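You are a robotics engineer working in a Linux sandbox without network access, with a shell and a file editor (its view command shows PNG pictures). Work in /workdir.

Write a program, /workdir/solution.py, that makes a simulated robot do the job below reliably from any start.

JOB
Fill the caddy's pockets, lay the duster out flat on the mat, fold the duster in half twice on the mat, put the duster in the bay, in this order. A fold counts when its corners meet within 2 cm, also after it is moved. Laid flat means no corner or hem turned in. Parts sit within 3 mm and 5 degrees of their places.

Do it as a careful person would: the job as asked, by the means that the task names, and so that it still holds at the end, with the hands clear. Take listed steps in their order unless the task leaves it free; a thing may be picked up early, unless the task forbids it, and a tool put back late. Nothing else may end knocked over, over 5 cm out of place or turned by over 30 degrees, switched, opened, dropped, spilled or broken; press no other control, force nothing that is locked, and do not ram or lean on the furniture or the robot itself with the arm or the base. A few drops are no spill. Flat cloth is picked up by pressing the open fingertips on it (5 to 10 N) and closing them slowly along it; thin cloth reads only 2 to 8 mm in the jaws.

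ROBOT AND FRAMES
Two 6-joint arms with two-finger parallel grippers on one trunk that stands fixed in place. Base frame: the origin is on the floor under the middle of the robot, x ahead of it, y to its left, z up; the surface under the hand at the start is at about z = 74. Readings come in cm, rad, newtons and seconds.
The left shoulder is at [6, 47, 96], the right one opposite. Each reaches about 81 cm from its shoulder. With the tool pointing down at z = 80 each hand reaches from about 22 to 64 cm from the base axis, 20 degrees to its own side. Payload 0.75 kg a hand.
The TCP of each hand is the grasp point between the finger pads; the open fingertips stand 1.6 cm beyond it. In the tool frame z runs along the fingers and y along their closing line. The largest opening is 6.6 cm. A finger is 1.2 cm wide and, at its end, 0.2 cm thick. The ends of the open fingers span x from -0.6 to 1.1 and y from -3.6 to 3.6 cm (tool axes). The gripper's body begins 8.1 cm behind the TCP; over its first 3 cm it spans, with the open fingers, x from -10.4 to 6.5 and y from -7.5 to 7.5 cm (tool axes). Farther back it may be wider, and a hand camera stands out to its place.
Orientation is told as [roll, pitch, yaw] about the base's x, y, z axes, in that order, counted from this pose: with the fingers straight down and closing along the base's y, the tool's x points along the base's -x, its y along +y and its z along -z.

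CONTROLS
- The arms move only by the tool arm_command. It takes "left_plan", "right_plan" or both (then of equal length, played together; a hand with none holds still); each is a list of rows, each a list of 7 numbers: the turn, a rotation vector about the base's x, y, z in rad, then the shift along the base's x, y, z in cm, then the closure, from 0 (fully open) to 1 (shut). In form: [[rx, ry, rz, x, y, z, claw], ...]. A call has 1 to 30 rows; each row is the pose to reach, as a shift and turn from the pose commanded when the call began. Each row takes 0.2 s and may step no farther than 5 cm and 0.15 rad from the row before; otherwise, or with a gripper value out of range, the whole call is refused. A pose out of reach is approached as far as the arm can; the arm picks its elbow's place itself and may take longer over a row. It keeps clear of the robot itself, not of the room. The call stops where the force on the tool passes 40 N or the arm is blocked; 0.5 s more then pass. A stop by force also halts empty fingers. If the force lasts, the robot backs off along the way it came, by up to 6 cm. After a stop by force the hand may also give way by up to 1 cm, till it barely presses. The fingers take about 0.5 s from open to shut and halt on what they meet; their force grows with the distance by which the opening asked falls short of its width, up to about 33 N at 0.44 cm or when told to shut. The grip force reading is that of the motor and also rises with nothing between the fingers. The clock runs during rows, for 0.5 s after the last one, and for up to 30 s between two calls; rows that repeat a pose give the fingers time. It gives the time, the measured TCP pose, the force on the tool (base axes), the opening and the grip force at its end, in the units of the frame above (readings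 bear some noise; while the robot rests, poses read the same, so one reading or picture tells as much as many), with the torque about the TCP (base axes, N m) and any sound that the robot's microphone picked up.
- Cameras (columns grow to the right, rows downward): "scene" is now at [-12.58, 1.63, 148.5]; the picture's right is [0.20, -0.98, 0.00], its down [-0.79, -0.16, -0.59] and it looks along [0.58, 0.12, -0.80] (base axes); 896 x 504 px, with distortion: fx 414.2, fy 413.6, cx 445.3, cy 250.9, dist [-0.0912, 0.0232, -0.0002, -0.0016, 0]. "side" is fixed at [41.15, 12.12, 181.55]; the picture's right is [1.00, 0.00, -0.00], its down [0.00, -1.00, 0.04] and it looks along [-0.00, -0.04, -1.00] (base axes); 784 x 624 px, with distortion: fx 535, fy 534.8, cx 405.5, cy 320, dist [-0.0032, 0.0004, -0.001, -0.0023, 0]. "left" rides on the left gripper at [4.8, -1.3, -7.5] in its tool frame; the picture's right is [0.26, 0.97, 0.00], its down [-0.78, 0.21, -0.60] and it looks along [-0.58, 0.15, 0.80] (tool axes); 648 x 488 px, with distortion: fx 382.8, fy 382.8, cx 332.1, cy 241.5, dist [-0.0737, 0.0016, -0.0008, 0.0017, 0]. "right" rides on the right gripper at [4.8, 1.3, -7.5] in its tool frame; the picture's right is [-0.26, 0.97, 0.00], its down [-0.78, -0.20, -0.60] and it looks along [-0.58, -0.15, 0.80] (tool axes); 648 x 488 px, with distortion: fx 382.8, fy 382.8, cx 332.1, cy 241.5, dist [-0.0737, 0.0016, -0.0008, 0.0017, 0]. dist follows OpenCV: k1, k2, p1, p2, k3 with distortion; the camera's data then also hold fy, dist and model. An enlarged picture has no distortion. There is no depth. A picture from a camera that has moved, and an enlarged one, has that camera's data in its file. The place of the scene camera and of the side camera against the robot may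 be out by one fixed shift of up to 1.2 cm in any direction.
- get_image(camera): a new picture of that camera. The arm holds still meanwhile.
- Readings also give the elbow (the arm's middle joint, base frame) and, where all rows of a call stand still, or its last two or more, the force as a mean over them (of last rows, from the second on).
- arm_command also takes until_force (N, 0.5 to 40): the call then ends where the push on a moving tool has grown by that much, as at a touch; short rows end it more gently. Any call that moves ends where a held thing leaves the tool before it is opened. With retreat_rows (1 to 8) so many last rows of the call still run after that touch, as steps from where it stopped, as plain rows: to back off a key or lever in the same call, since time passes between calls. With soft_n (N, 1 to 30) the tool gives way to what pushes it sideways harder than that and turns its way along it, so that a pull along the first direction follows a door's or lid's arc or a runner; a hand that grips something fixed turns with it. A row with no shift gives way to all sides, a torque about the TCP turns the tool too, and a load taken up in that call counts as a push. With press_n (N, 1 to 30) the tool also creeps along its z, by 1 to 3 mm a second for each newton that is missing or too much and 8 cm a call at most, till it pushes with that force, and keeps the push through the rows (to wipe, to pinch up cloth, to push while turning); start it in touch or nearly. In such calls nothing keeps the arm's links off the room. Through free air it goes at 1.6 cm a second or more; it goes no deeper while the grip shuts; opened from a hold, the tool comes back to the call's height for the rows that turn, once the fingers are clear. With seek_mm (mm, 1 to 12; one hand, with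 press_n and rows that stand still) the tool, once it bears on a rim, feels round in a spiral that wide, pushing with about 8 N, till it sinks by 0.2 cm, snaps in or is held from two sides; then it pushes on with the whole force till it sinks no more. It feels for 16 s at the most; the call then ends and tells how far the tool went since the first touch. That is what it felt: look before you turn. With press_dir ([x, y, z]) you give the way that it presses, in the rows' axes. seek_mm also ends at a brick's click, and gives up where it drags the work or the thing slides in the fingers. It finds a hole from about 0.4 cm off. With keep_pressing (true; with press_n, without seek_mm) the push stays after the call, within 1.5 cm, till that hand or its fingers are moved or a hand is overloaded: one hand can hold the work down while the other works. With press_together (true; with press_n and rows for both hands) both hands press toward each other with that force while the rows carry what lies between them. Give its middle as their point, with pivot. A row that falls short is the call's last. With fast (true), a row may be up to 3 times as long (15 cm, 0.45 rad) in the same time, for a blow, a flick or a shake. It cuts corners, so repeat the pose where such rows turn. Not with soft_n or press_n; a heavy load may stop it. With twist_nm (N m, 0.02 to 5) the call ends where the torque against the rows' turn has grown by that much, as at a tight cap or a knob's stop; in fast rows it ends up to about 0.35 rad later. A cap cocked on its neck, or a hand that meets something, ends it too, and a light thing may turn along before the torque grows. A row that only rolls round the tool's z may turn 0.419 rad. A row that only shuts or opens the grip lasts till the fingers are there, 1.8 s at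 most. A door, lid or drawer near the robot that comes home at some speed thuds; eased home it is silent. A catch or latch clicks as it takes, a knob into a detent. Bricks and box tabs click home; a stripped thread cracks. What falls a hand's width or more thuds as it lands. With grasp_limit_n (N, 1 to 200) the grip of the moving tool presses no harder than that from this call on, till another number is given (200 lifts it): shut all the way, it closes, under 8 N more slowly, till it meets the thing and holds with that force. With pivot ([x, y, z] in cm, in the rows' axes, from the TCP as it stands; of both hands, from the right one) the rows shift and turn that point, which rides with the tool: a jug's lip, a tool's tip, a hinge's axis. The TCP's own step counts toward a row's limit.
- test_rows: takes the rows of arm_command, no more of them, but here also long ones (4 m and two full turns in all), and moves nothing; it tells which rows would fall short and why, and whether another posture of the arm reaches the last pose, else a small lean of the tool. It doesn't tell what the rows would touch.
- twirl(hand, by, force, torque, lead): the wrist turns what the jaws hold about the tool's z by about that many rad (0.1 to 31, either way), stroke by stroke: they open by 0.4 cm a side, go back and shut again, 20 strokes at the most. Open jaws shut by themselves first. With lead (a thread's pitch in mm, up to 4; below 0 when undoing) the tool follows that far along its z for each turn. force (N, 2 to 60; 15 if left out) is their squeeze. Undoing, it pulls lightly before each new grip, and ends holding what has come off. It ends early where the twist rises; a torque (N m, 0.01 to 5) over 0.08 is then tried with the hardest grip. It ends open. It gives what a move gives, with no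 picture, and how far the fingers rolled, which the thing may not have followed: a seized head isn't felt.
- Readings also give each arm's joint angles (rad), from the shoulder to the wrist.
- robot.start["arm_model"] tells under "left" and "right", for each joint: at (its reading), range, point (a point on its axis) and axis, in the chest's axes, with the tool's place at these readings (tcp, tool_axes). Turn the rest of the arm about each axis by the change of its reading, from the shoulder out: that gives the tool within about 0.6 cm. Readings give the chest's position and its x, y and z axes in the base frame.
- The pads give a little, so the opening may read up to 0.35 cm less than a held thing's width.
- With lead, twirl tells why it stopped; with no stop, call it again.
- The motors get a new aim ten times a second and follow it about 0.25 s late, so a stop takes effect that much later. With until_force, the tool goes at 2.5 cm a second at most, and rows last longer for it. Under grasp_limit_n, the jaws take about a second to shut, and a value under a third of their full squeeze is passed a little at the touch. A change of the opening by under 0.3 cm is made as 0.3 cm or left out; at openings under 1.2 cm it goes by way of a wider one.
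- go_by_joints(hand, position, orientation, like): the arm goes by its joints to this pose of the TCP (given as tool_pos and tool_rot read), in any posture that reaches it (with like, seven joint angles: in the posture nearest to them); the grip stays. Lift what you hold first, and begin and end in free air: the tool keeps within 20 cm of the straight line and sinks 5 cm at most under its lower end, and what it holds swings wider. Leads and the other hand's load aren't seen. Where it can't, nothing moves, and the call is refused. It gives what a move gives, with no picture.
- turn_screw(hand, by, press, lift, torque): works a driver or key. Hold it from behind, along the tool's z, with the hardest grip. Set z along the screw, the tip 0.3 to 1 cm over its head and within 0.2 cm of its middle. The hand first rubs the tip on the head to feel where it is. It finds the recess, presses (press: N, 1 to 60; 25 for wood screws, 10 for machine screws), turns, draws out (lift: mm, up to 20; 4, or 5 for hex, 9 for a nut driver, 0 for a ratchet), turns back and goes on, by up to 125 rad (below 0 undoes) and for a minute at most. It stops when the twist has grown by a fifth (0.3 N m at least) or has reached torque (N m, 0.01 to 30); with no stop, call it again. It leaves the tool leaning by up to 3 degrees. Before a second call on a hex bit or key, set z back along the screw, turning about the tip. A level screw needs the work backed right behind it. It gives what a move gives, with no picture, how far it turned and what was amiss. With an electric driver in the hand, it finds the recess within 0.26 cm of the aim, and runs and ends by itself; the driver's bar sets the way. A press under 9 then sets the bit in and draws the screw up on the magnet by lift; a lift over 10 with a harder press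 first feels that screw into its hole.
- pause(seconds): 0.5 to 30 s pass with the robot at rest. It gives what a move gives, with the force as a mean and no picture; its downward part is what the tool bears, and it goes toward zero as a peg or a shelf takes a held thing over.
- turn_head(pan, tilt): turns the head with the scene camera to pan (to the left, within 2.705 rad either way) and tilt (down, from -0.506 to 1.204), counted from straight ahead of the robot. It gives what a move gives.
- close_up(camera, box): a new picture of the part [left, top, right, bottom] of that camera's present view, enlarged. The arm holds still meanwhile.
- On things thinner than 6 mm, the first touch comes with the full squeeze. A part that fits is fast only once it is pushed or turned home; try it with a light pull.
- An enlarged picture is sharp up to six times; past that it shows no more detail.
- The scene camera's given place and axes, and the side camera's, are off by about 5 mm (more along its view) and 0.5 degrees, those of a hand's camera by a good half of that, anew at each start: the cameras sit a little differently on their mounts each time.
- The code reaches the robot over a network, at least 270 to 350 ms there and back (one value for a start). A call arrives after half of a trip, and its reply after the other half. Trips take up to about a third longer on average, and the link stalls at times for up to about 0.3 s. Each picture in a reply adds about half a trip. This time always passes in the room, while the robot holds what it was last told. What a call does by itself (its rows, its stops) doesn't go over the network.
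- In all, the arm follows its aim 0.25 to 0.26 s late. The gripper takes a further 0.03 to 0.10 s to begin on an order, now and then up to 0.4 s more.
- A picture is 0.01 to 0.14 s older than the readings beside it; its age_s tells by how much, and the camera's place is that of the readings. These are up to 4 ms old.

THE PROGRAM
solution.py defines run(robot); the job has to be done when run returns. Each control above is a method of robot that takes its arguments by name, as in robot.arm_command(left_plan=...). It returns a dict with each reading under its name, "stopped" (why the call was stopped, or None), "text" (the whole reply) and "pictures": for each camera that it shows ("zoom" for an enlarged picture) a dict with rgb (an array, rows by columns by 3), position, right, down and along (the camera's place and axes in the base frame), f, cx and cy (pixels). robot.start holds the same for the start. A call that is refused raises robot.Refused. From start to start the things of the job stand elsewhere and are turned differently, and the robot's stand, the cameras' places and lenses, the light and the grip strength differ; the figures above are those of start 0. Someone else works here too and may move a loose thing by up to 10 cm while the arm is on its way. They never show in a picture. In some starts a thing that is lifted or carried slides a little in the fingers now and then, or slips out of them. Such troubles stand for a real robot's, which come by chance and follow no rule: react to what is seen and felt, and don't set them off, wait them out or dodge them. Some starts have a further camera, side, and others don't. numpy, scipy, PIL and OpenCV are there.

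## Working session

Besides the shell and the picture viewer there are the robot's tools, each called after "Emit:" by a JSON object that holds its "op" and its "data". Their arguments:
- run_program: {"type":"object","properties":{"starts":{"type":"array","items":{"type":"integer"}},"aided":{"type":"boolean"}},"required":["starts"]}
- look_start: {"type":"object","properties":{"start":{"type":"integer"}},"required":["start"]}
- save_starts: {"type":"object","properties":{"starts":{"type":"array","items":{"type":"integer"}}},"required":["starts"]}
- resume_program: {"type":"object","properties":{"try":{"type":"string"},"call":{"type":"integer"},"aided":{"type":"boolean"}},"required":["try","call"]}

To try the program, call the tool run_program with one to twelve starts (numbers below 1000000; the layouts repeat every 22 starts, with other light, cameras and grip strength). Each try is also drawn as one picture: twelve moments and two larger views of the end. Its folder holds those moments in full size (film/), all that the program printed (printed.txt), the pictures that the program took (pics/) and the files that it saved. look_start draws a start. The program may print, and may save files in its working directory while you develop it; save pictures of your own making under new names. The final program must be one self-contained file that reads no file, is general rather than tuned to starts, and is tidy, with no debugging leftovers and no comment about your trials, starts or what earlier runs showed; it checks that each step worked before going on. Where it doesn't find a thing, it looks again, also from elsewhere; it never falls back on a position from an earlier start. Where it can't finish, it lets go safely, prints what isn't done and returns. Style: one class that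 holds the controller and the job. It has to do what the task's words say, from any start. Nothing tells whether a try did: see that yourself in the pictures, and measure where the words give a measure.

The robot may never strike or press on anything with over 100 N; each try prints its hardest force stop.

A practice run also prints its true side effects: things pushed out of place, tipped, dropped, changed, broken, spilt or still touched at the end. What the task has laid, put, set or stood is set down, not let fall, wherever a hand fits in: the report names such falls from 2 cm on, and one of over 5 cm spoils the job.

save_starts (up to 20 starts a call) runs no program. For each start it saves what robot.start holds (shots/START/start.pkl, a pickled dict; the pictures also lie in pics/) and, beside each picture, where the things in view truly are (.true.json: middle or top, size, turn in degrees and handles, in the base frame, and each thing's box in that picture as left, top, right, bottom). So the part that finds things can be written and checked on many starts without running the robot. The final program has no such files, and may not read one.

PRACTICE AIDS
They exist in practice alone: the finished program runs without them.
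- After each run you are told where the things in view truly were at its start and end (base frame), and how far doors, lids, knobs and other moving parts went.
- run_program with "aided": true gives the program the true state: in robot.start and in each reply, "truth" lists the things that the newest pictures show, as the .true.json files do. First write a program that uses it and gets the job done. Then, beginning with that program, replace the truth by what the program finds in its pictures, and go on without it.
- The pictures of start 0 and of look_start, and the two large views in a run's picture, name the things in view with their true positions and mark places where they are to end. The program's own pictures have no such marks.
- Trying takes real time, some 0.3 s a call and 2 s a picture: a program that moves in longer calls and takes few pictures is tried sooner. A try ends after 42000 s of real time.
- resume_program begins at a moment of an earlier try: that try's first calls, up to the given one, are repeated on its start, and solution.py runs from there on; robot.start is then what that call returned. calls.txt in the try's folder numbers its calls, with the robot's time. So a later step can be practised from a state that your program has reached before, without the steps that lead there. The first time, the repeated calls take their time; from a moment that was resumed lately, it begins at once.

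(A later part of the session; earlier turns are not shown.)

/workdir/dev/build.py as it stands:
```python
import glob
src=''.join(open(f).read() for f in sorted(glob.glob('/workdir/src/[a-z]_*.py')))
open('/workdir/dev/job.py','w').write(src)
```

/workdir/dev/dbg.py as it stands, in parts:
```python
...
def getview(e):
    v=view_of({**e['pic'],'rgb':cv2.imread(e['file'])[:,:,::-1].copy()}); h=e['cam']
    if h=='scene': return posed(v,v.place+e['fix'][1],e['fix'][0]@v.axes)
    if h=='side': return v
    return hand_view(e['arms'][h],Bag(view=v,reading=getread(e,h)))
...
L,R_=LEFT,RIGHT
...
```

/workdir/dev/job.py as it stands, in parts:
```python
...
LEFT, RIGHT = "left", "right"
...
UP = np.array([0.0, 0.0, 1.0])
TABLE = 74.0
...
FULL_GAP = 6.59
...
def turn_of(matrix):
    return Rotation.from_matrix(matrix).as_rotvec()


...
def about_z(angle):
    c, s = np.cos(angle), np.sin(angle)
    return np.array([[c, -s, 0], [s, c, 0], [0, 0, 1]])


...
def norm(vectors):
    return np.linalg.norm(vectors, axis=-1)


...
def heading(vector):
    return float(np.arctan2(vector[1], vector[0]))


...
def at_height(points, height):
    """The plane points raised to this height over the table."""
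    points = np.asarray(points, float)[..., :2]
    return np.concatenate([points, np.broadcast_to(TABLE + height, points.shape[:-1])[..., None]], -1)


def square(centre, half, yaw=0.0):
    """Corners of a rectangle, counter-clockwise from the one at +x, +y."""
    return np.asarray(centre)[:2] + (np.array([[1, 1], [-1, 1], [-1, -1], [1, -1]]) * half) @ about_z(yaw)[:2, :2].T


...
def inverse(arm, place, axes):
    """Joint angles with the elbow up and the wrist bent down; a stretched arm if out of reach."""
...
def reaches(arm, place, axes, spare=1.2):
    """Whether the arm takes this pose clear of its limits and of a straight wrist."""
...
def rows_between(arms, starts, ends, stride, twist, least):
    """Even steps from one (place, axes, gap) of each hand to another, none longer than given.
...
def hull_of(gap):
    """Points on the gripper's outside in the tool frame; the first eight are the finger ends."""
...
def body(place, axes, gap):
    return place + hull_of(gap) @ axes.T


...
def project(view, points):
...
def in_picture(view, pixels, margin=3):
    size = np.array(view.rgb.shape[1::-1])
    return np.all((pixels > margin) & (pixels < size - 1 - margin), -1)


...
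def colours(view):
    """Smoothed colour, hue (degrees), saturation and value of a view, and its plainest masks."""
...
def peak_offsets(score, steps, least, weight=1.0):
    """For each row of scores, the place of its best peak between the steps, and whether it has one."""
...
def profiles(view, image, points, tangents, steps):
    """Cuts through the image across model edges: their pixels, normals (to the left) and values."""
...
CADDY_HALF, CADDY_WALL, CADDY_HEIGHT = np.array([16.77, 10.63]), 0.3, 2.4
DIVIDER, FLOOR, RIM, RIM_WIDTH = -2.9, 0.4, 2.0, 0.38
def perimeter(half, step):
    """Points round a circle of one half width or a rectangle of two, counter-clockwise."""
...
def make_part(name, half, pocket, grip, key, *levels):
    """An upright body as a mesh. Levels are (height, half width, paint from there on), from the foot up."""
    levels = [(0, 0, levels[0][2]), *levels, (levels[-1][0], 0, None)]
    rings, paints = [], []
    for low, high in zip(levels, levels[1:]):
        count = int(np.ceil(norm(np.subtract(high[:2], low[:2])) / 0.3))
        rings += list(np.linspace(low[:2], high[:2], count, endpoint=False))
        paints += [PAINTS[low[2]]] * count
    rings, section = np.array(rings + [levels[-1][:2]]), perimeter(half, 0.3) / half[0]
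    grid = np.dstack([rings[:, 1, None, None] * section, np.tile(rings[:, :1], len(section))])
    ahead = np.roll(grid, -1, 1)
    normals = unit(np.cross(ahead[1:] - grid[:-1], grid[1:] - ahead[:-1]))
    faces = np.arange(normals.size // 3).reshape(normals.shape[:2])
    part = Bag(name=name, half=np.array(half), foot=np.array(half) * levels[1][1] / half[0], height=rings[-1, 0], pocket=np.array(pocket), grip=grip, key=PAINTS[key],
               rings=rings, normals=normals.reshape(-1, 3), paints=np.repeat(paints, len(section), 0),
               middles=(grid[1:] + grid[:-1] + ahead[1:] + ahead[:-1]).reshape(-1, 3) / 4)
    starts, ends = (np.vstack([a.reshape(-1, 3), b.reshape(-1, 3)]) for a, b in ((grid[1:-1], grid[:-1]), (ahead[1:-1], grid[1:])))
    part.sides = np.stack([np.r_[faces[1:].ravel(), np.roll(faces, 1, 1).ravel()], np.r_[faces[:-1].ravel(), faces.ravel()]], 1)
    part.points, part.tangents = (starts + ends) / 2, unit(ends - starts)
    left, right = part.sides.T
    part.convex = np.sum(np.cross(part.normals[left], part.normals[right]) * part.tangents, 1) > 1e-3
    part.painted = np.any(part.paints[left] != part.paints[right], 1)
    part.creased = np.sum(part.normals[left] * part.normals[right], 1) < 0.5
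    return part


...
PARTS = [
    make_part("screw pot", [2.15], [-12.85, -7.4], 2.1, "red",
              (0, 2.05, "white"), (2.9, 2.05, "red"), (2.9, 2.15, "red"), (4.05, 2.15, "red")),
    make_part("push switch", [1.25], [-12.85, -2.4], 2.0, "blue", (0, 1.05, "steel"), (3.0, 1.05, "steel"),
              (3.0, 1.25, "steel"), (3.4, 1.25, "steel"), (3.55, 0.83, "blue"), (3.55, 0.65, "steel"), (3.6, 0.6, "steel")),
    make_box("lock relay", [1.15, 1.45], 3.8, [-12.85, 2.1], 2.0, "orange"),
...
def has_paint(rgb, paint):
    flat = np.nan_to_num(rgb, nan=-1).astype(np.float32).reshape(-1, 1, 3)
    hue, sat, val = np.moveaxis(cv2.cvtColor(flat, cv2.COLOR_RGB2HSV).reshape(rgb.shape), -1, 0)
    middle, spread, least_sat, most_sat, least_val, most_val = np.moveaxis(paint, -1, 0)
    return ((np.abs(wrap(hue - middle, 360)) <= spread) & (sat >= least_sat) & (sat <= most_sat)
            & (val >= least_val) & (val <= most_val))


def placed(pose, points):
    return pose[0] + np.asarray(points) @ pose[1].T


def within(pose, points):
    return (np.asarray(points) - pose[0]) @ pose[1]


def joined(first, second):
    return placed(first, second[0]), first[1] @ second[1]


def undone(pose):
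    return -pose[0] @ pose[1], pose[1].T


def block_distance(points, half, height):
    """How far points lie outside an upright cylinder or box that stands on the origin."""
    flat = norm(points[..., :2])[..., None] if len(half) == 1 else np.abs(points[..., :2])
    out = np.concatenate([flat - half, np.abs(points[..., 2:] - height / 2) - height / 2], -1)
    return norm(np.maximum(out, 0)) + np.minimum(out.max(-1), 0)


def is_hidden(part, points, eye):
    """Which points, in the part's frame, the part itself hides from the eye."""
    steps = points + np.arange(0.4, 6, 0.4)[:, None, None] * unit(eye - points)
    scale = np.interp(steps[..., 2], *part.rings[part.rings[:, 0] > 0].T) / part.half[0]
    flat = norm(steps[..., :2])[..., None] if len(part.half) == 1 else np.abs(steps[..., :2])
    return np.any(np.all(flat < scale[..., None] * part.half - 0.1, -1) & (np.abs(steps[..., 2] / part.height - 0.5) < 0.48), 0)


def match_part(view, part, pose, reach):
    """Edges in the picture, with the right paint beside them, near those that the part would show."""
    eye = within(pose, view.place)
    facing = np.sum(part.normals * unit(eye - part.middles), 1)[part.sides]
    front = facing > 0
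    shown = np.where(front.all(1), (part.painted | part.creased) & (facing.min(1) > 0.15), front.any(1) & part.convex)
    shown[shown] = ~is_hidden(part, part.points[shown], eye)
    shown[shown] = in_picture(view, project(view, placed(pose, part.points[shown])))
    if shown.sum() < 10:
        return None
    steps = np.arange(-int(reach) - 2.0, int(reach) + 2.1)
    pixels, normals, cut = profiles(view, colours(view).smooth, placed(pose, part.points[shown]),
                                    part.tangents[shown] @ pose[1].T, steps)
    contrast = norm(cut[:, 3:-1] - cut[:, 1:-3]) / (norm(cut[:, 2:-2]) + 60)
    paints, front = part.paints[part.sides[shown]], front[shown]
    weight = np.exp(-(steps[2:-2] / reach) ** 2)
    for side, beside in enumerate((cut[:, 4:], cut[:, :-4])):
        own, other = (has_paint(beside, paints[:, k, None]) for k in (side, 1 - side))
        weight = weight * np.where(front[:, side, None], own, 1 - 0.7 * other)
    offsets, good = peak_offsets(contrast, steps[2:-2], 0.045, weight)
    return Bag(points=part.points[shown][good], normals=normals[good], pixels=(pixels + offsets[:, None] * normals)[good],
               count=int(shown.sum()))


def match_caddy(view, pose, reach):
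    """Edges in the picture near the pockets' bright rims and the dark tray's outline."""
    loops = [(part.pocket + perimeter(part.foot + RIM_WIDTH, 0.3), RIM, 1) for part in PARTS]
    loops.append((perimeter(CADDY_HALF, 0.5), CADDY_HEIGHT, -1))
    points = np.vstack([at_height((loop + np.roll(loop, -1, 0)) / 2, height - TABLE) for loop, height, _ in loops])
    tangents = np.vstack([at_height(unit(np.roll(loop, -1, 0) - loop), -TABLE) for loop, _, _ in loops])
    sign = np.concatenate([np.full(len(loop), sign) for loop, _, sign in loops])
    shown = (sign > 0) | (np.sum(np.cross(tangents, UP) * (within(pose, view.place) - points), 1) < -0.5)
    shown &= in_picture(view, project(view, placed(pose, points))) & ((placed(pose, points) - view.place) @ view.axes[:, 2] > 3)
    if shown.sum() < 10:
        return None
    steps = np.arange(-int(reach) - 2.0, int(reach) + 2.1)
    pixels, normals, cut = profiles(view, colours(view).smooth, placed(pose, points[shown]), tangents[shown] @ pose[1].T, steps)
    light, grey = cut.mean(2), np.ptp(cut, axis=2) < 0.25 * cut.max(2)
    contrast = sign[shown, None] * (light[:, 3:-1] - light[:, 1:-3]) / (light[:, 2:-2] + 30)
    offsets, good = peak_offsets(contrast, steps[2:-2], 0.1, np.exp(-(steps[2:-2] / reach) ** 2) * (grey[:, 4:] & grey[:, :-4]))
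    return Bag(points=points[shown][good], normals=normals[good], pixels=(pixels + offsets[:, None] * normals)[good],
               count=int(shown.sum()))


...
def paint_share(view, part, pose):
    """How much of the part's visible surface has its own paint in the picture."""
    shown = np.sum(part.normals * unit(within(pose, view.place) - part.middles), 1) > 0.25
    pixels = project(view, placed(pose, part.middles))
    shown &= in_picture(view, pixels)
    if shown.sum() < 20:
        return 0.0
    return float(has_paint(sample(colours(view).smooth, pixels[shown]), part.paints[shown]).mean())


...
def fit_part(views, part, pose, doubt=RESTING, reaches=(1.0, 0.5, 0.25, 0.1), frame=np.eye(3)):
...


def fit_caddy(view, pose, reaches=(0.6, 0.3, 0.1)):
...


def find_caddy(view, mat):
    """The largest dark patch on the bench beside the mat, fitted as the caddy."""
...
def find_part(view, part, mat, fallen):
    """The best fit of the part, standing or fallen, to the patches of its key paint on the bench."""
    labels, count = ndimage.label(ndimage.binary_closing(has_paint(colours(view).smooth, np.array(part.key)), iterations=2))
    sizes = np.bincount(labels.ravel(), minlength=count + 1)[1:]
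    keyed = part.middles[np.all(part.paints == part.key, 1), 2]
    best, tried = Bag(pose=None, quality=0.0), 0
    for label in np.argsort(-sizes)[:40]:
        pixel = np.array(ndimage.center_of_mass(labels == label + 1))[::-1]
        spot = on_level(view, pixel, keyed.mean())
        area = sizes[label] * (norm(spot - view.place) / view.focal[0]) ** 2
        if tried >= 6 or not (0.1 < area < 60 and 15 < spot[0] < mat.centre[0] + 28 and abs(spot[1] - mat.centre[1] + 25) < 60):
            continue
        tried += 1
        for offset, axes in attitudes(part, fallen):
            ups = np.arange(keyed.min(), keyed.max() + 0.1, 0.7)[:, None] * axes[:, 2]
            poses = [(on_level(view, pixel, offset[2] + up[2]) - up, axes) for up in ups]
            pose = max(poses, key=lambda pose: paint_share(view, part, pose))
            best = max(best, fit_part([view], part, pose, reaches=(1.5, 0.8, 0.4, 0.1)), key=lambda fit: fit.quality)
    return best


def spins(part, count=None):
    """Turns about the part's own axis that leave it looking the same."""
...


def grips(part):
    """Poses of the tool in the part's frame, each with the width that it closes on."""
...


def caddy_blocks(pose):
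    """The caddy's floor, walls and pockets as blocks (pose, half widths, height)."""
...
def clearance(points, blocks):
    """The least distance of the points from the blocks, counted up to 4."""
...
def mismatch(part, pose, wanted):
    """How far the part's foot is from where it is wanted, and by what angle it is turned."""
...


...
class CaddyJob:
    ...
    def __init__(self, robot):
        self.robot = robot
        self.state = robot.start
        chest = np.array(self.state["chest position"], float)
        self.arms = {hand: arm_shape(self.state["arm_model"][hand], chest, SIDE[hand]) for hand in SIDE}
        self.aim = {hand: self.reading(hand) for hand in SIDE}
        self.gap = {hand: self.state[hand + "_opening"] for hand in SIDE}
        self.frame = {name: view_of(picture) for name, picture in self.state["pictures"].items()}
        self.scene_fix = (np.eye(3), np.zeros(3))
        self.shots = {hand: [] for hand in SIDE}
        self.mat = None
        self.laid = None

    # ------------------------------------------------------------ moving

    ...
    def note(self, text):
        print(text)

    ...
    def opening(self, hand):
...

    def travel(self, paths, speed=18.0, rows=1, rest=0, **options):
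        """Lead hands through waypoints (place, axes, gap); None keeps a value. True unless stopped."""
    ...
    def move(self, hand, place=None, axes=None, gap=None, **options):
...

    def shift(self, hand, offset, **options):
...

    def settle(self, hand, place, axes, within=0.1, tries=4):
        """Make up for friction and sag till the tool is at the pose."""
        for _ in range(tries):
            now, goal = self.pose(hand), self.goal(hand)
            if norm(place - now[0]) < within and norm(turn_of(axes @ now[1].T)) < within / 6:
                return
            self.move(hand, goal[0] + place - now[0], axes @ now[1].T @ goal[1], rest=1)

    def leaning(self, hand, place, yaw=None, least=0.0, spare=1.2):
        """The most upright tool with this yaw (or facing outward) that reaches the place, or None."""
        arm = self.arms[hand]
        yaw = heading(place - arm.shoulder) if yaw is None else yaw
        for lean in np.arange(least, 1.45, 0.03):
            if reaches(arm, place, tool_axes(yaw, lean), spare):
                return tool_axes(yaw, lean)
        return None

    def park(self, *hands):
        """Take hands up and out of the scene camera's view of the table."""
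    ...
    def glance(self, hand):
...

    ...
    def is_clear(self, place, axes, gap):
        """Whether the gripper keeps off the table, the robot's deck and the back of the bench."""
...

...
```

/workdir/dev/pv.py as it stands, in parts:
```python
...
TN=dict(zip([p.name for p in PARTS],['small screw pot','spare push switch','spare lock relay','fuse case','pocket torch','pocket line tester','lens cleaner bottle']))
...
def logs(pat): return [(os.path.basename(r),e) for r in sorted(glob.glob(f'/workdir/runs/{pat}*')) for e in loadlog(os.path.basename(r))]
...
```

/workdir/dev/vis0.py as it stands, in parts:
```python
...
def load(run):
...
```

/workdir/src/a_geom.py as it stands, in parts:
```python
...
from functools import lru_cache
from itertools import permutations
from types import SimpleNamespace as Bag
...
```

View /workdir/v/s.png

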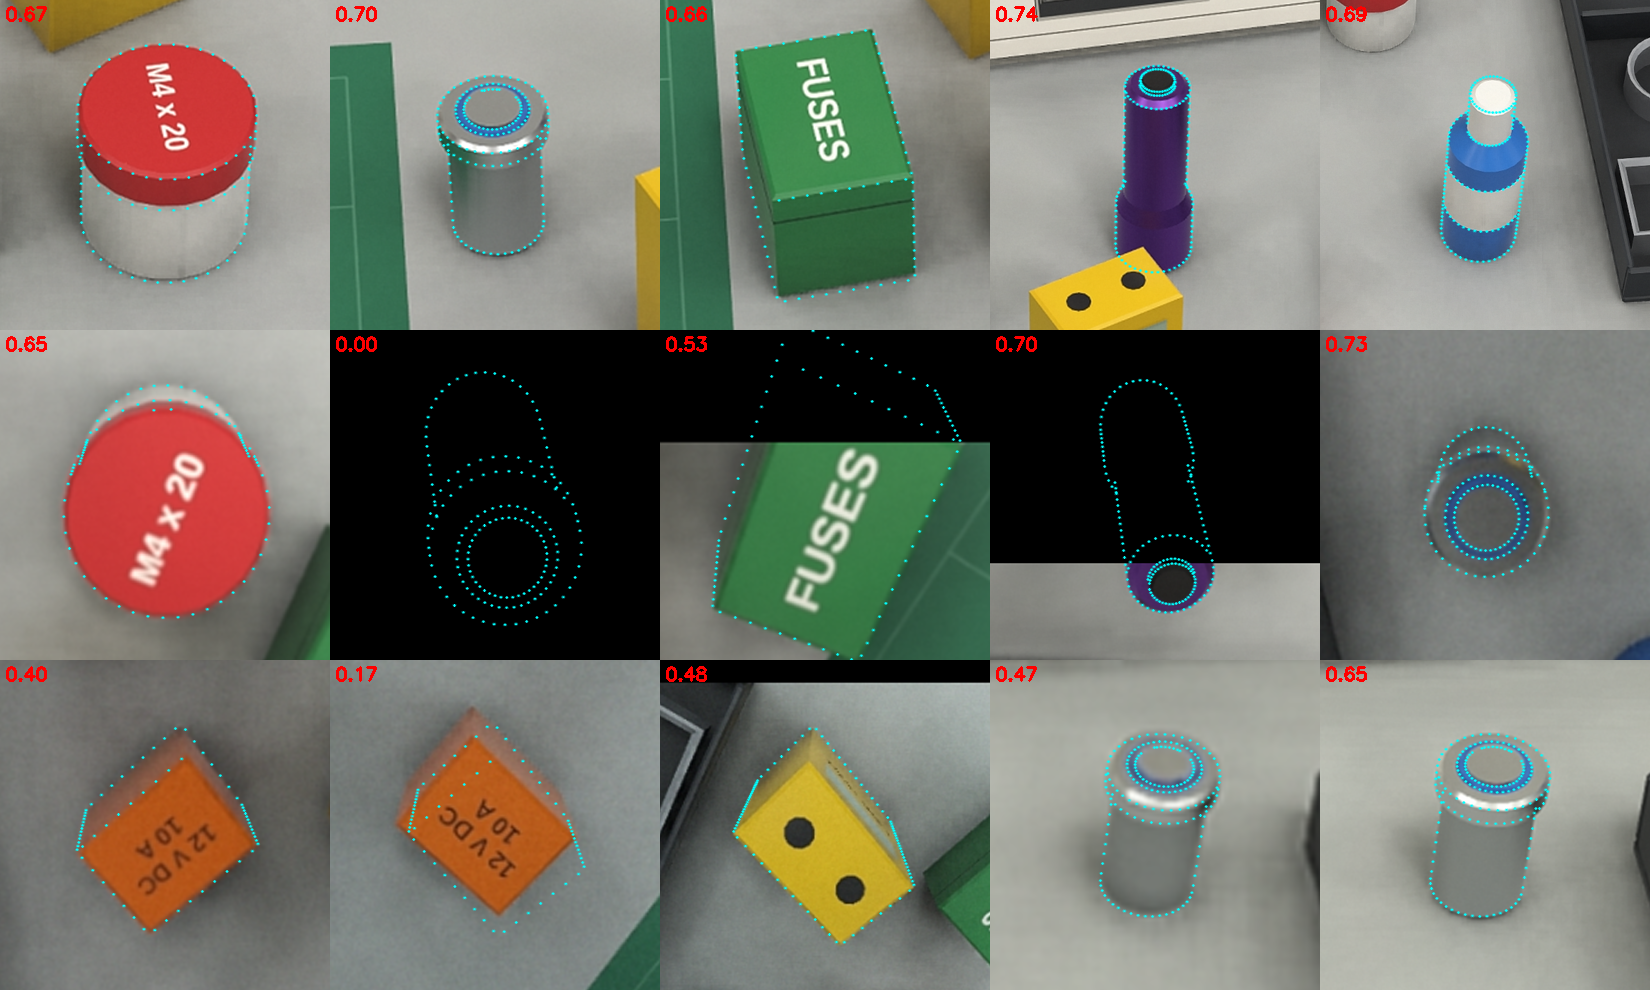

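```bash
cd /workdir; python3 - <<'E'
s=open('src/c_parts.py').read()
old=s[s.index('    shown = np.where(front.all(1), (part.painted'):s.index('def match_caddy')]
new='''    shown = np.where(front.all(1), part.painted | part.creased, front.any(1) & part.convex)
    shown[shown] = ~is_hidden(part, part.points[shown], eye)
    count = int(shown.sum())
    shown[shown] = in_picture(view, project(view, placed(pose, part.points[shown])))
    if shown.sum() < 10:
        return None
    steps = np.arange(-int(reach) - 2.0, int(reach) + 2.1)
    pixels, normals, cut = profiles(view, colours(view).smooth, placed(pose, part.points[shown]),
                                    part.tangents[shown] @ pose[1].T, steps)
    contrast = norm(cut[:, 3:-1] - cut[:, 1:-3]) / (norm(cut[:, 2:-2]) + 60)
    paints, facing = part.paints[part.sides[shown]], facing[shown]
    paints[..., 2] *= np.clip(2 * facing, 0.35, 1)
    telling = (facing > 0.25) | (facing == facing.max(1, keepdims=True))
    weight = np.exp(-(steps[2:-2] / reach) ** 2)
    for side, beside in enumerate((cut[:, 4:], cut[:, :-4])):
        own, other = (has_paint(beside, paints[:, k, None]) for k in (side, 1 - side))
        weight = weight * np.where(telling[:, side, None], own, 1 - 0.7 * other * (facing[:, side, None] < 0))
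    offsets, good = peak_offsets(contrast, steps[2:-2], 0.04, weight)
    return Bag(points=part.points[shown][good], normals=normals[good], pixels=(pixels + offsets[:, None] * normals)[good],
               count=count)


'''
s=s.replace(old,new).replace("tried >= 6 or not (0.1 <","tried >= 10 or not (0.05 <").replace("within(pose, view.place) - part.middles), 1) > 0.25","within(pose, view.place) - part.middles), 1) > 0.33")
s=s.replace("paints=np.repeat(paints, len(section), 0)","paints=np.repeat(paints, len(section), 0) * 1.0")
open('src/c_parts.py','w').write(s)
s=open('src/d_ctrl.py').read()
s=s.replace("        self.mat = None\n","        self.mat = None\n        self.caddy = None\n        self.found = {}\n")
open('src/d_ctrl.py','w').write(s)
E
cat > src/e_caddy.py <<'E'

    # ------------------------------------------------------------ finding the parts

    def pocket_pose(self, part):
        return placed(self.caddy, [*part.pocket, FLOOR]), self.caddy[1]

    def is_seated(self, part):
        if part.name not in self.found:
            return False
        away, angle = mismatch(part, self.found[part.name], self.pocket_pose(part))
        return away < 0.3 and angle < 0.09

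    def recognise(self, view, part):
        """The part's pose in a picture, or None: in its pocket, where it was, standing, or fallen."""
        best = Bag(pose=None, quality=0.0)
        for pose in (self.pocket_pose(part), self.found.get(part.name)):
            if pose:
                best = max(best, fit_part([view], part, pose, reaches=(0.5, 0.25, 0.1)), key=lambda fit: fit.quality)
        for fallen in (False, True):
            if best.quality < 0.42:
                fit = find_part(view, part, self.mat, fallen)
                best = fit if fit.quality > best.quality + 0.1 else best
        return best.pose if best.quality > 0.27 else None

    def survey(self):
        """Find the caddy and the parts with the scene camera. True if the caddy is there."""
        for half in ([25, 26], [32, 50]):
            view = self.scene(np.vstack([at_height(square(self.mat.centre + [-1, -36], half), z) for z in (0, 9)]))
            fit = fit_caddy(view, self.caddy) if self.caddy else None
            if fit is None or fit.quality < 0.4:
                fit = find_caddy(view, self.mat)
            if fit.quality < 0.3:
                continue
            self.caddy = fit.pose
            found = {part.name: self.recognise(view, part) for part in PARTS}
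            self.found = {name: pose for name, pose in found.items() if pose}
            if len(self.found) == len(PARTS):
                break
        return self.caddy is not None

    # ------------------------------------------------------------ planning

    def blocks(self, besides=None):
        """All that stands on the bench, as blocks (pose, half widths, height)."""
        parts = [part for part in PARTS if part.name in self.found and part is not besides]
        return [(self.found[part.name], part.half, part.height) for part in parts] + caddy_blocks(self.caddy)

    def room(self, pose, gap, blocks):
        """How far the gripper keeps from the blocks; below zero where it can't be at all."""
        points = body(*pose, gap)
        return clearance(points, blocks) if self.is_clear(*pose, gap) and points[:, 2].min() > TABLE + 0.1 else -1.0

    def pose_cost(self, hand, pose, gap, blocks):
        """How awkward a pose is for the arm and among the blocks; infinite if it won't do."""
        arm = self.arms[hand]
        room = self.room(pose, gap, blocks) if reaches(arm, *pose, 1.5) else -1.0
        if room < 0.15 or not reaches(arm, pose[0] + 3 * UP, pose[1]):
            return np.inf
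        stretch = norm(pose[0] - arm.hand * pose[1][:, 2] - arm.shoulder)
        return (np.arccos(np.clip(-pose[1][2, 2], -1, 1)) + 0.6 * max(1.6 - room, 0) ** 2 + 0.08 * max(stretch - 55, 0)
                + 0.5 * max(0.6 - inverse(arm, *pose)[4], 0))

    def plan_move(self, hand, part, targets):
        """The easiest grip that takes the part from where it is to one of the target poses, or None."""
        blocks, best = self.blocks(part), None
        sources = [joined(self.found[part.name], spin) for spin in spins(part)]
        for grip, width in grips(part):
            ends = []
            for poses, gap in ((targets, width + 1.0), (sources, min(width + 2.2, FULL_GAP))):
                costs = [self.pose_cost(hand, joined(pose, grip), gap, blocks) for pose in poses]
                if min(costs) == np.inf:
                    break
                ends.append((min(costs), poses[int(np.argmin(costs))], gap))
            if len(ends) == 2 and (best is None or ends[0][0] + ends[1][0] < best.cost):
                best = Bag(hand=hand, part=part, grip=grip, width=width, cost=ends[0][0] + ends[1][0],
                           target=ends[0][1], source=ends[1][1], gap=ends[1][2])
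        return best

    def plan_regrip(self, part):
        """A move to a free spot near the right arm: upright if that can be, else turned so that it can."""
        spots = self.mat.centre + np.mgrid[-12:13:4.0, -30:-5:4.0].reshape(2, -1).T
        blocks, shoulder, pose = self.blocks(part), self.arms[RIGHT].shoulder[:2], self.found[part.name]
        spots = sorted(spots, key=lambda spot: 0.15 * abs(norm(spot - shoulder) - 42) + max(32 - spot[0], 0)
                       - clearance(at_height(spot + perimeter([4.0], 1), 2.0), blocks))
        for hand, upright in ((RIGHT, True), (RIGHT, False), (LEFT, False)):
            for spot in spots[:20:4]:
                if upright or pose[1][2, 2] > 0.9:
                    targets = [joined((at_height(spot, 0.0), np.eye(3)), spin) for spin in spins(part, 24)]
                else:
                    axes = about_z(heading(shoulder - spot) - heading(pose[1][:, 2])) @ pose[1]
                    targets = [(at_height(spot, pose[0][2] - TABLE) - axes @ (part.height / 2 * UP), axes)]
                    targets = [joined(targets[0], spin) for spin in spins(part)]
                plan = self.plan_move(hand, part, targets)
                if plan:
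                    return plan
        return None

    # ------------------------------------------------------------ moving the parts

    def ferry(self, hand, pose, gap, blocks, load=np.zeros((0, 3))):
        """Go up, across and down to a pose, as low as the hand and its load stay clear."""
        start, points = self.goal(hand), np.vstack([hull_of(gap), load])
        for level in np.arange(max(start[0][2], pose[0][2]), TABLE + 40, 1.5):
            ends = [(np.r_[place[:2], level], axes, gap) for place, axes in (start, pose)]
            rows = [row[hand] for row in rows_between(self.arms, *({hand: end} for end in ends), 2.0, 0.2, 2)]
            if level > TABLE + 22 or all(self.is_clear(*row) and placed(row, points)[:, 2].min() > TABLE + 2
                                         and clearance(placed(row, points), blocks) > 1.5 for row in rows):
                break
        return self.travel({hand: [ends[0][:2], ends[1], pose]}, speed=16, rest=2)

    def pick(self, plan):
        """Look at the part from close by and grip it. Its pose in the tool's frame, or None."""
        hand, part, blocks = plan.hand, plan.part, self.blocks(plan.part)
        place, axes = joined(plan.source, plan.grip)
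        back = (TABLE + 12.5 - place[2]) / axes[2, 2] * axes[:, 2]
        if not self.ferry(hand, (place + back, axes), plan.gap, self.blocks()):
            return None
        source = plan.source
        for share, doubt in ((0.45, 1.6), (0.0, 0.8)):
            fit = fit_part([self.glance(hand)], part, source, reaches=(doubt, doubt / 2, 0.25, 0.1))
            if fit.quality < 0.25 or norm(fit.pose[0] - source[0]) > doubt:
                return None
            source = fit.pose
            place, axes = joined(source, plan.grip)
            if self.room((place, axes), plan.gap, blocks) < 0:
                return None
            self.steer(hand, (place + share * back, axes), speed=10)
        self.settle(hand, place, axes, 0.15, 3)
        self.move(hand, gap=0.0, rest=2)
        if not -0.45 < self.opening(hand) - plan.width < 0.25:
            return None
        held = joined(undone(self.pose(hand)), source)
        return held[0] * [1, 0, 1], undone(plan.grip)[1]

    def check_hold(self, plan, view, held):
        """The held part's pose in the tool's frame as the hand's camera sees it, or None."""
        if not -0.75 < self.opening(plan.hand) - plan.width < 0.3:
            return None
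        tool, doubt = self.pose(plan.hand), np.array([0.02, 0.2, 0.02, 0.6, 0.05, 0.6])
        fit = fit_part([view], plan.part, joined(tool, held), doubt, (0.5, 0.25, 0.1), tool[1])
        self.note(f"held {fit.quality:.2f} {joined(undone(tool), fit.pose)[0] - held[0]} {np.degrees(turn_of(joined(undone(tool), fit.pose)[1] @ held[1].T))}")
        return joined(undone(tool), fit.pose) if fit.quality > 0.2 else held

    def put(self, plan, held, in_caddy):
        """Carry the held part over its target, line it up by sight, and set it down. True if it sank home."""
        hand, part, target = plan.hand, plan.part, plan.target
        hover = (RIM - FLOOR) * in_caddy + 0.6
        place, axes = joined(target, undone(held))
        self.ferry(hand, (place + (hover + 1.5) * UP, axes), 0.0, self.blocks(part), placed(held, part.points[::7]))
        for attempt in range(3):
            for above in (hover + 0.4, hover):
                view = self.glance(hand)
                held = self.check_hold(plan, view, held)
                if held is None:
                    return False
                if in_caddy:
                    fit = fit_caddy(view, self.caddy)
                    self.note(f"caddy {fit.quality:.2f} {fit.pose[0] - self.caddy[0]} {np.degrees(turn_of(fit.pose[1] @ self.caddy[1].T))[2]:.2f}")
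                    target = joined(fit.pose, joined(undone(self.caddy), plan.target))
                place, axes = joined(target, undone(held))
                self.line_up(hand, (place + above * UP, axes), held[0])
            self.shift(hand, -(hover + 0.1) * UP, speed=3, rest=1)
            left = self.pose(hand)[0][2] - place[2]
            self.note(f"down {self.pose(hand)[0] - place} F {self.state[hand + '_wrist_force']}")
            if left < 0.9:
                self.shift(hand, -max(left, 0.1) * UP, speed=3, rest=1)
                self.note(f"home {self.pose(hand)[0] - place} F {self.state[hand + '_wrist_force']}")
                return True
            self.shift(hand, (hover + 1.2) * UP, speed=6, rest=2)
        return False

    def line_up(self, hand, pose, point):
        """Nudge the tool till a point that rides with it is right over its place."""
        for _ in range(6):
            self.steer(hand, pose, speed=6)
            miss = placed(self.pose(hand), point) - placed(pose, point)
            self.note(f"  miss {miss} {np.degrees(turn_of(self.pose(hand)[1] @ pose[1].T))}")
            if norm(miss[:2]) < 0.08 and abs(miss[2]) < 0.3:
                break

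    def move_part(self, plan, in_caddy):
        held = self.pick(plan)
        if held:
            self.put(plan, held, in_caddy)
        self.move(plan.hand, gap=plan.width + 1.0, rest=1)
        self.park(plan.hand)

    def fill_caddy(self):
        """Seat the parts one by one, looking anew before each. True once all sit in their pockets."""
        for _ in range(3 * len(PARTS)):
            if not self.survey():
                return False
            loose = [part for part in PARTS if not self.is_seated(part)]
            if not loose:
                return True
            loose = [part for part in loose if part.name in self.found]
            for part in loose:
                plan = self.plan_move(RIGHT, part, [joined(self.pocket_pose(part), spin) for spin in spins(part)])
                if plan:
                    self.move_part(plan, True)
                    break
            else:
                plan = next(filter(None, map(self.plan_regrip, loose)), None)
                if plan is None:
                    return False
                self.move_part(plan, False)
        return False
E
python3 - <<'E'
s=open('/workdir/src/d_ctrl.py').read()
old=s[s.index('    def settle('):s.index('    def leaning(')]
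new='''    def steer(self, hand, pose, **options):
        """Go to a pose, adding what the tool now lacks of its command."""
        now, goal = self.pose(hand), self.goal(hand)
        return self.move(hand, goal[0] + pose[0] - now[0], pose[1] @ now[1].T @ goal[1], rest=1, **options)

    def settle(self, hand, place, axes, within=0.1, tries=4):
        """Make up for friction and sag till the tool is at the pose."""
        for _ in range(tries):
            now = self.pose(hand)
            if norm(place - now[0]) < within and norm(turn_of(axes @ now[1].T)) < within / 6:
                return
            self.steer(hand, (place, axes))

'''
open('/workdir/src/d_ctrl.py','w').write(s.replace(old,new))
E
python3 dev/build.py; cat > dev/t3.py <<'E'
from pv import *
import job
class Off(CaddyJob):
    def __init__(s,e): s.arms=e['arms']; s.mat=e['mat']; s.found={}; s.caddy=None; s.v=getview(e)
    def scene(s,*a): return s.v
for r,e in logs('024'):
    if e['tag']=='parts':
        j=Off(e); t0=time.time(); j.survey(); print(r,len(j.found),'%.1f'%(time.time()-t0))
        for p in PARTS:
            t0=time.time(); pl=j.plan_move(R_,p,[joined(j.pocket_pose(p),s) for s in spins(p)]); x=''
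            if not pl: pl=j.plan_regrip(p); x='REGRIP'
            if pl:
                a,b=joined(pl.source,pl.grip),joined(pl.target,pl.grip)
                print('  ',p.name,x,pl.hand,'cost %.2f'%pl.cost,'w',pl.width,'lean %.0f'%np.degrees(np.arcsin(-pl.grip[1][2,0])),'yaw %.0f %.0f'%(np.degrees(heading(a[1][:,1]))-90,np.degrees(heading(b[1][:,1]))-90),'room %.1f %.1f'%(j.room(a,pl.gap,j.blocks(p)),j.room(b,pl.width+1,j.blocks(p))),'%.1fs'%(time.time()-t0))
                j.found[p.name]=j.pocket_pose(p)
            else: print('  ',p.name,'NONE')
E
cd dev; python3 t3.py
```

```text
024_start0 7 1.1
   screw pot  right cost 0.90 w 4.3 lean 0 yaw -124 89 room 1.2 0.6 0.5s
   push switch NONE
   lock relay  right cost 0.84 w 2.3 lean 0 yaw -231 89 room 1.6 0.4 0.1s
   fuse case  right cost 2.03 w 3.2 lean -22 yaw -174 -91 room 3.1 0.3 0.1s
   torch  right cost 1.51 w 2.7 lean -38 yaw -163 -211 room 2.0 2.2 0.5s
   line tester  right cost 1.25 w 4.2 lean -15 yaw -157 -1 room 4.0 0.7 0.1s
   lens cleaner  right cost 0.00 w 3.2 lean 0 yaw 85 89 room 4.0 2.6 0.7s
024_start10 7 1.3
   screw pot  right cost 0.64 w 4.3 lean 0 yaw -122 -60 room 1.9 0.6 0.6s
   push switch  right cost 0.66 w 2.5 lean 0 yaw 52 -60 room 1.8 0.6 0.5s
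   lock relay  right cost 1.05 w 2.3 lean 0 yaw -55 -90 room 1.1 0.4 0.1s
   fuse case  right cost 0.96 w 3.2 lean 0 yaw 63 -90 room 3.5 0.4 0.1s
   torch  right cost 0.00 w 2.7 lean 0 yaw 57 -270 room 3.0 2.3 0.7s
   line tester  right cost 0.00 w 2.6 lean 0 yaw 71 -270 room 4.0 2.5 0.1s
   lens cleaner  right cost 0.00 w 3.2 lean 0 yaw -193 -270 room 4.0 2.6 0.6s
024_start14 7 1.9
   screw pot  right cost 0.70 w 4.3 lean 0 yaw -268 -60 room 2.0 0.6 0.5s
   push switch NONE
   lock relay  right cost 1.01 w 2.9 lean 0 yaw -187 0 room 2.2 0.4 0.0s
   fuse case  right cost 2.23 w 3.2 lean -22 yaw 11 -270 room 0.8 0.3 0.0s
   torch  right cost 0.08 w 2.7 lean 0 yaw -132 -270 room 4.0 2.3 0.5s
   line tester  right cost 0.00 w 2.6 lean 0 yaw -163 -270 room 4.0 2.5 0.1s
   lens cleaner  right cost 0.00 w 3.2 lean 0 yaw -195 -270 room 4.0 2.6 0.5s
024_start3 7 1.1
   screw pot  right cost 0.63 w 4.3 lean 0 yaw 89 -239 room 3.0 0.6 0.6s
   push switch  right cost 3.05 w 2.5 lean -30 yaw -163 -224 room 0.4 0.4 0.3s
   lock relay  right cost 0.84 w 2.3 lean 0 yaw 80 -89 room 1.6 0.4 0.1s
   fuse case  right cost 1.67 w 3.2 lean 15 yaw -15 -89 room 1.2 0.3 0.1s
   torch  right cost 0.67 w 2.7 lean -7 yaw -123 -194 room 3.1 2.9 0.5s
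   line tester  right cost 0.00 w 2.6 lean 0 yaw 72 -269 room 3.1 2.5 0.1s
   lens cleaner  right cost 1.08 w 3.2 lean -22 yaw -132 -224 room 4.0 2.0 0.5s
024_start7 7 1.1
   screw pot  right cost 0.63 w 4.3 lean 0 yaw 89 60 room 3.2 0.6 0.5s
   push switch  right cost 1.84 w 2.5 lean -22 yaw -121 -240 room 1.7 0.4 0.3s
   lock relay  right cost 0.96 w 2.3 lean 0 yaw 66 -90 room 1.2 0.4 0.1s
   fuse case REGRIP right cost 0.37 w 4.6 lean 7 yaw -5 0 room 1.5 4.0 0.4s
   torch  right cost 0.00 w 2.7 lean 0 yaw 90 90 room 4.0 2.3 0.8s
   line tester  right cost 0.00 w 2.6 lean 0 yaw -190 90 room 4.0 2.5 0.1s
   lens cleaner  right cost 0.94 w 3.2 lean -22 yaw -134 -225 room 4.0 2.0 0.5s
024_start9 7 1.5
   screw pot  right cost 1.36 w 4.3 lean 15 yaw -46 -135 room 2.3 0.4 0.3s
   push switch  right cost 1.02 w 2.5 lean 7 yaw -217 -135 room 1.8 0.5 0.3s
   lock relay  right cost 1.71 w 2.9 lean -7 yaw -28 -0 room 0.9 0.2 0.0s
   fuse case REGRIP right cost 0.00 w 3.2 lean 0 yaw -175 90 room 2.9 4.0 0.4s
   torch  right cost 0.00 w 2.7 lean 0 yaw -267 90 room 2.4 2.3 0.7s
   line tester  right cost 0.02 w 2.6 lean 0 yaw 68 90 room 4.0 2.5 0.1s
   lens cleaner  right cost 0.00 w 3.2 lean 0 yaw -234 90 room 3.5 2.6 0.6s
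```

```bash
cd /workdir; python3 - <<'E'
s=open('src/e_caddy.py').read()
old=s[s.index('    def plan_regrip'):s.index('    # ------------------------------------------------------------ moving the parts')]
new='''    def plan_seating(self, part):
        plan = self.plan_move(RIGHT, part, [joined(self.pocket_pose(part), spin) for spin in spins(part)])
        if plan:
            plan.rim = RIM - FLOOR
        return plan

    def plan_aside(self, part, hands):
        """A move to a free spot near the right arm: upright if that can be, else turned so that it can."""
        spots = self.mat.centre + np.mgrid[-14:13:2.0, -29:-5:2.0].reshape(2, -1).T
        shoulder, pose = self.arms[RIGHT].shoulder[:2], self.found[part.name]
        crowd = cdist(spots, [other[0][:2] for other in self.found.values()]).min(1)
        free = block_distance(within(self.caddy, at_height(spots, 1.0)), CADDY_HALF, CADDY_HEIGHT)
        costs = 0.25 * np.abs(norm(spots - shoulder) - 42) + np.maximum(32 - spots[:, 0], 0) - np.minimum(crowd, 12)
        spots = spots[np.argsort(costs + 100 * (free < 5))]
        for hand, upright in product(hands, (True, False)):
            for spot in spots[:40:8]:
                if upright:
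                    targets = [joined((at_height(spot, 0.0), np.eye(3)), spin) for spin in spins(part, 24)]
                elif pose[1][2, 2] < 0.9:
                    axes = about_z(heading(shoulder - spot) - heading(pose[1][:, 2])) @ pose[1]
                    lying = at_height(spot, pose[0][2] - TABLE) - axes @ (part.height / 2 * UP), axes
                    targets = [joined(lying, spin) for spin in spins(part)]
                else:
                    break
                plan = self.plan_move(hand, part, targets)
                if plan:
                    return plan
        return None

    def plan_next(self, loose):
        """Seat a part, front row first; or set it, or else its nearest neighbour, where it can be gripped."""
        row = [part for part in loose if part.pocket[0] == loose[0].pocket[0]]
        others = sorted(loose[1:], key=lambda other: norm(self.found[other.name][0] - self.found[row[0].name][0]))
        plans = chain(map(self.plan_seating, row), (self.plan_aside(part, [RIGHT]) for part in row + others[:2]),
                      (self.plan_aside(part, [LEFT]) for part in row), map(self.plan_seating, loose[len(row):]))
        return next(filter(None, plans), None)

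'''
s=s.replace(old,new)
s=s.replace("target=ends[0][1], source=ends[1][1], gap=ends[1][2])","target=ends[0][1], source=ends[1][1], gap=ends[1][2], rim=0.0)")
s=s.replace("def put(self, plan, held, in_caddy):","def put(self, plan, held):").replace("(RIM - FLOOR) * in_caddy + 0.6","plan.rim + 0.6").replace("if in_caddy:","if plan.rim:")
old=s[s.index('    def move_part'):]
new='''    def move_part(self, plan):
        held = self.pick(plan)
        if held and self.put(plan, held):
            self.found[plan.part.name] = plan.target
        self.move(plan.hand, gap=plan.width + 1.0, rest=1)
        self.park(plan.hand)

    def fill_caddy(self):
        """Seat the parts one by one, looking anew before each. True once all sit in their pockets."""
        for _ in range(3 * len(PARTS)):
            if not self.survey():
                return False
            loose = [part for part in PARTS if not self.is_seated(part)]
            if not loose:
                return True
            plan = self.plan_next([part for part in loose if part.name in self.found])
            if plan is None:
                return False
            self.move_part(plan)
        return False
'''
s=s.replace(old,new); open('src/e_caddy.py','w').write(s)
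s=open('src/a_geom.py').read()
s=s.replace("import permutations","import chain, permutations, product"); open('src/a_geom.py','w').write(s)
E
python3 dev/build.py; cat > dev/t3.py <<'E'
from pv import *
import job,json
class Off(CaddyJob):
    def __init__(s,n):
        super().__init__(Bag(start=pickle.load(open(f'/workdir/shots/{n}/start.pkl','rb'))))
        T={t['name']:t for f in glob.glob(f'/workdir/shots/{n}/pics/*.true.json') for t in json.load(open(f))['things']}
        s.mat=Bag(centre=np.array(T['mat']['top'][:2]),yaw=0.); s.caddy=(at_height(s.mat.centre+[-.8,-46.5],0.),np.eye(3))
        s.found={p.name:(at_height(T[TN[p.name]]['centre'],0.),about_z(np.radians(T[TN[p.name]]['yaw'])-np.pi/2)) for p in PARTS if TN[p.name] in T}
if __name__=='__main__':
  for n in range(22):
    j=Off(n); out=[]; t0=time.time(); k=len(j.found)
    for it in range(14):
        loose=[p for p in PARTS if p.name in j.found and not j.is_seated(p)]
        if not loose: break
        pl=j.plan_next(loose)
        if not pl: out.append('NONE'); break
        a,b=joined(pl.source,pl.grip),joined(pl.target,pl.grip); p=pl.part
        out.append(f"{p.name.split()[-1]}{'' if pl.rim else '->'+pl.hand[0]}({np.degrees(np.arcsin(-pl.grip[1][2,0])):.0f},{j.room(a,pl.gap,j.blocks(p)):.1f},{j.room(b,pl.width+1,j.blocks(p)):.1f})"); j.found[p.name]=pl.target
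    print(n,k,' '.join(out),'%.0fs'%(time.time()-t0))
E
cd dev; python3 t3.py
```

```text
0 7 pot(0,1.5,0.6) relay(0,2.1,0.4) case(-22,3.1,0.3) tester->r(-15,4.0,4.0) torch->r(-38,2.8,2.6) torch->r(-22,4.0,1.7) torch->r(-22,1.7,2.5) torch->r(-22,2.5,1.7) torch->r(-22,1.7,2.5) torch->r(-22,2.5,1.7) torch->r(-22,1.7,2.5) torch->r(-22,2.5,1.7) torch->r(-22,1.7,2.5) torch->r(-22,2.5,1.7) 13s
1 7 pot(0,1.8,0.6) switch(-30,0.5,0.4) relay(0,1.6,0.4) case(0,1.6,0.4) torch(-7,4.0,2.4) tester(0,2.2,2.5) cleaner(-38,2.3,2.4) 2s
2 7 pot(-30,0.4,0.4) switch(0,1.7,0.6) relay(0,1.3,0.2) case(0,0.4,0.4) torch(-38,0.8,2.2) tester(7,3.3,2.4) cleaner(0,4.0,2.6) 2s
3 7 pot(0,1.6,0.6) relay(0,1.7,0.4) case(15,1.1,0.3) torch->r(-7,3.1,4.0) switch(38,1.7,0.4) torch(0,4.0,2.3) tester(0,3.1,2.5) cleaner(-22,4.0,2.4) 4s
4 7 pot(0,3.1,0.6) switch(-7,3.8,0.5) relay(0,1.2,0.4) case(7,2.3,0.3) torch(0,4.0,2.3) cleaner(-22,4.0,2.4) NONE 4s
5 7 pot(0,3.1,0.6) switch(53,0.4,0.4) relay(7,0.5,0.2) case(0,2.5,0.4) torch(-38,0.4,2.2) tester(-30,4.0,0.9) cleaner(0,4.0,2.6) 2s
6 7 pot(0,1.8,0.6) switch(-7,1.2,0.5) relay(0,1.7,0.2) case(15,2.9,0.3) torch(0,4.0,2.3) cleaner(0,4.0,2.6) tester(-45,4.0,0.7) 2s
7 7 pot(0,2.6,0.6) switch(-22,1.8,0.4) relay(0,1.1,0.4) case->r(0,2.1,4.0) case(0,3.2,0.4) torch(0,3.7,2.3) tester(0,4.0,2.5) cleaner(23,4.0,2.0) 3s
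8 7 pot(0,1.4,0.6) switch(0,2.7,0.6) relay(0,1.3,0.4) case(38,0.8,0.2) torch(0,3.5,2.3) tester(-30,1.6,0.9) cleaner(0,4.0,2.6) 2s
9 7 pot(15,1.8,0.4) switch(7,2.0,0.5) relay(0,1.7,0.4) case->r(0,1.7,4.0) case->r(0,4.0,4.0) case->r(0,4.0,4.0) case->r(0,4.0,4.0) case->r(0,4.0,4.0) case->r(0,4.0,4.0) case->r(0,4.0,4.0) case->r(0,4.0,4.0) case->r(0,4.0,4.0) case->r(0,4.0,4.0) case->r(0,4.0,4.0) 5s
10 7 pot(0,1.7,0.6) switch(0,1.7,0.6) relay(0,1.1,0.4) case(0,3.6,0.4) torch(0,4.0,2.3) tester(0,4.0,2.5) cleaner(0,4.0,2.6) 2s
11 7 pot(0,4.0,0.6) switch(0,1.5,0.6) relay(0,3.4,0.4) case(23,1.3,0.3) torch(0,3.3,2.3) tester(0,4.0,2.5) cleaner(0,4.0,2.6) 2s
12 7 pot(0,1.7,0.6) switch(0,2.1,0.6) relay(-7,1.5,0.3) case(23,0.5,0.3) torch(-7,4.0,2.4) tester(0,4.0,2.5) cleaner(0,4.0,2.6) 2s
13 7 pot(0,2.2,0.6) switch(0,2.1,0.6) relay(0,1.7,0.4) case(0,0.8,0.4) torch(0,2.7,2.3) tester(0,1.8,0.8) cleaner(0,4.0,2.6) 2s
14 7 pot(15,2.5,0.4) switch(7,2.4,0.5) relay(0,4.0,0.4) case->r(-22,0.8,4.0) case->r(0,4.0,3.6) case->r(0,3.5,4.0) case->r(0,4.0,3.6) case->r(0,3.5,4.0) case->r(0,4.0,3.6) case->r(0,3.5,4.0) case->r(0,4.0,3.6) case->r(0,3.5,4.0) case->r(0,4.0,3.6) case->r(0,3.5,4.0) 5s
15 7 pot(0,1.6,0.6) switch(0,3.4,0.6) relay(0,4.0,0.4) case(0,4.0,0.4) torch(0,3.0,2.3) tester(-7,2.3,0.7) cleaner(0,4.0,2.6) 2s
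16 7 pot(-15,1.7,0.4) switch(7,1.9,0.5) relay(0,3.4,0.4) tester->r(-15,1.6,4.0) cleaner->r(0,2.6,4.0) tester->r(0,4.0,4.0) cleaner->r(0,4.0,4.0) cleaner->r(0,4.0,4.0) cleaner->r(0,4.0,4.0) cleaner->r(0,4.0,4.0) cleaner->r(0,4.0,4.0) cleaner->r(0,4.0,4.0) cleaner->r(0,4.0,4.0) cleaner->r(0,4.0,4.0) 25s
17 7 pot(0,2.4,0.6) switch(-30,0.6,0.4) case(0,4.0,0.4) torch->r(0,2.9,4.0) cleaner->r(0,4.0,4.0) torch->r(0,4.0,4.0) torch->r(0,4.0,4.0) torch->r(0,4.0,4.0) torch->r(0,4.0,4.0) torch->r(0,4.0,4.0) torch->r(0,4.0,4.0) torch->r(0,4.0,4.0) torch->r(0,4.0,4.0) torch->r(0,4.0,4.0) 43s
18 7 pot(0,1.6,0.6) switch(0,1.9,0.6) relay(0,3.0,0.2) case(0,4.0,0.4) torch(0,4.0,2.3) tester(0,2.1,2.5) cleaner(-7,3.6,2.5) 2s
19 7 pot(-15,2.0,0.4) switch(-15,0.6,0.5) relay(0,1.2,0.4) case->r(0,2.7,4.0) case->r(0,4.0,4.0) case->r(0,4.0,4.0) case->r(0,4.0,4.0) case->r(0,4.0,4.0) case->r(0,4.0,4.0) case->r(0,4.0,4.0) case->r(0,4.0,4.0) case->r(0,4.0,4.0) case->r(0,4.0,4.0) case->r(0,4.0,4.0) 5s
20 7 pot(0,1.8,0.6) switch(0,1.7,0.6) relay(0,4.0,0.4) case(0,2.0,0.4) torch(0,2.3,2.3) tester(0,4.0,2.5) cleaner(0,4.0,2.6) 2s
21 7 pot(0,3.0,0.6) switch(0,2.0,0.6) relay(0,1.4,0.4) case(0,4.0,0.4) torch(0,4.0,2.3) tester(0,3.0,2.5) cleaner(-22,4.0,2.4) 2s
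```

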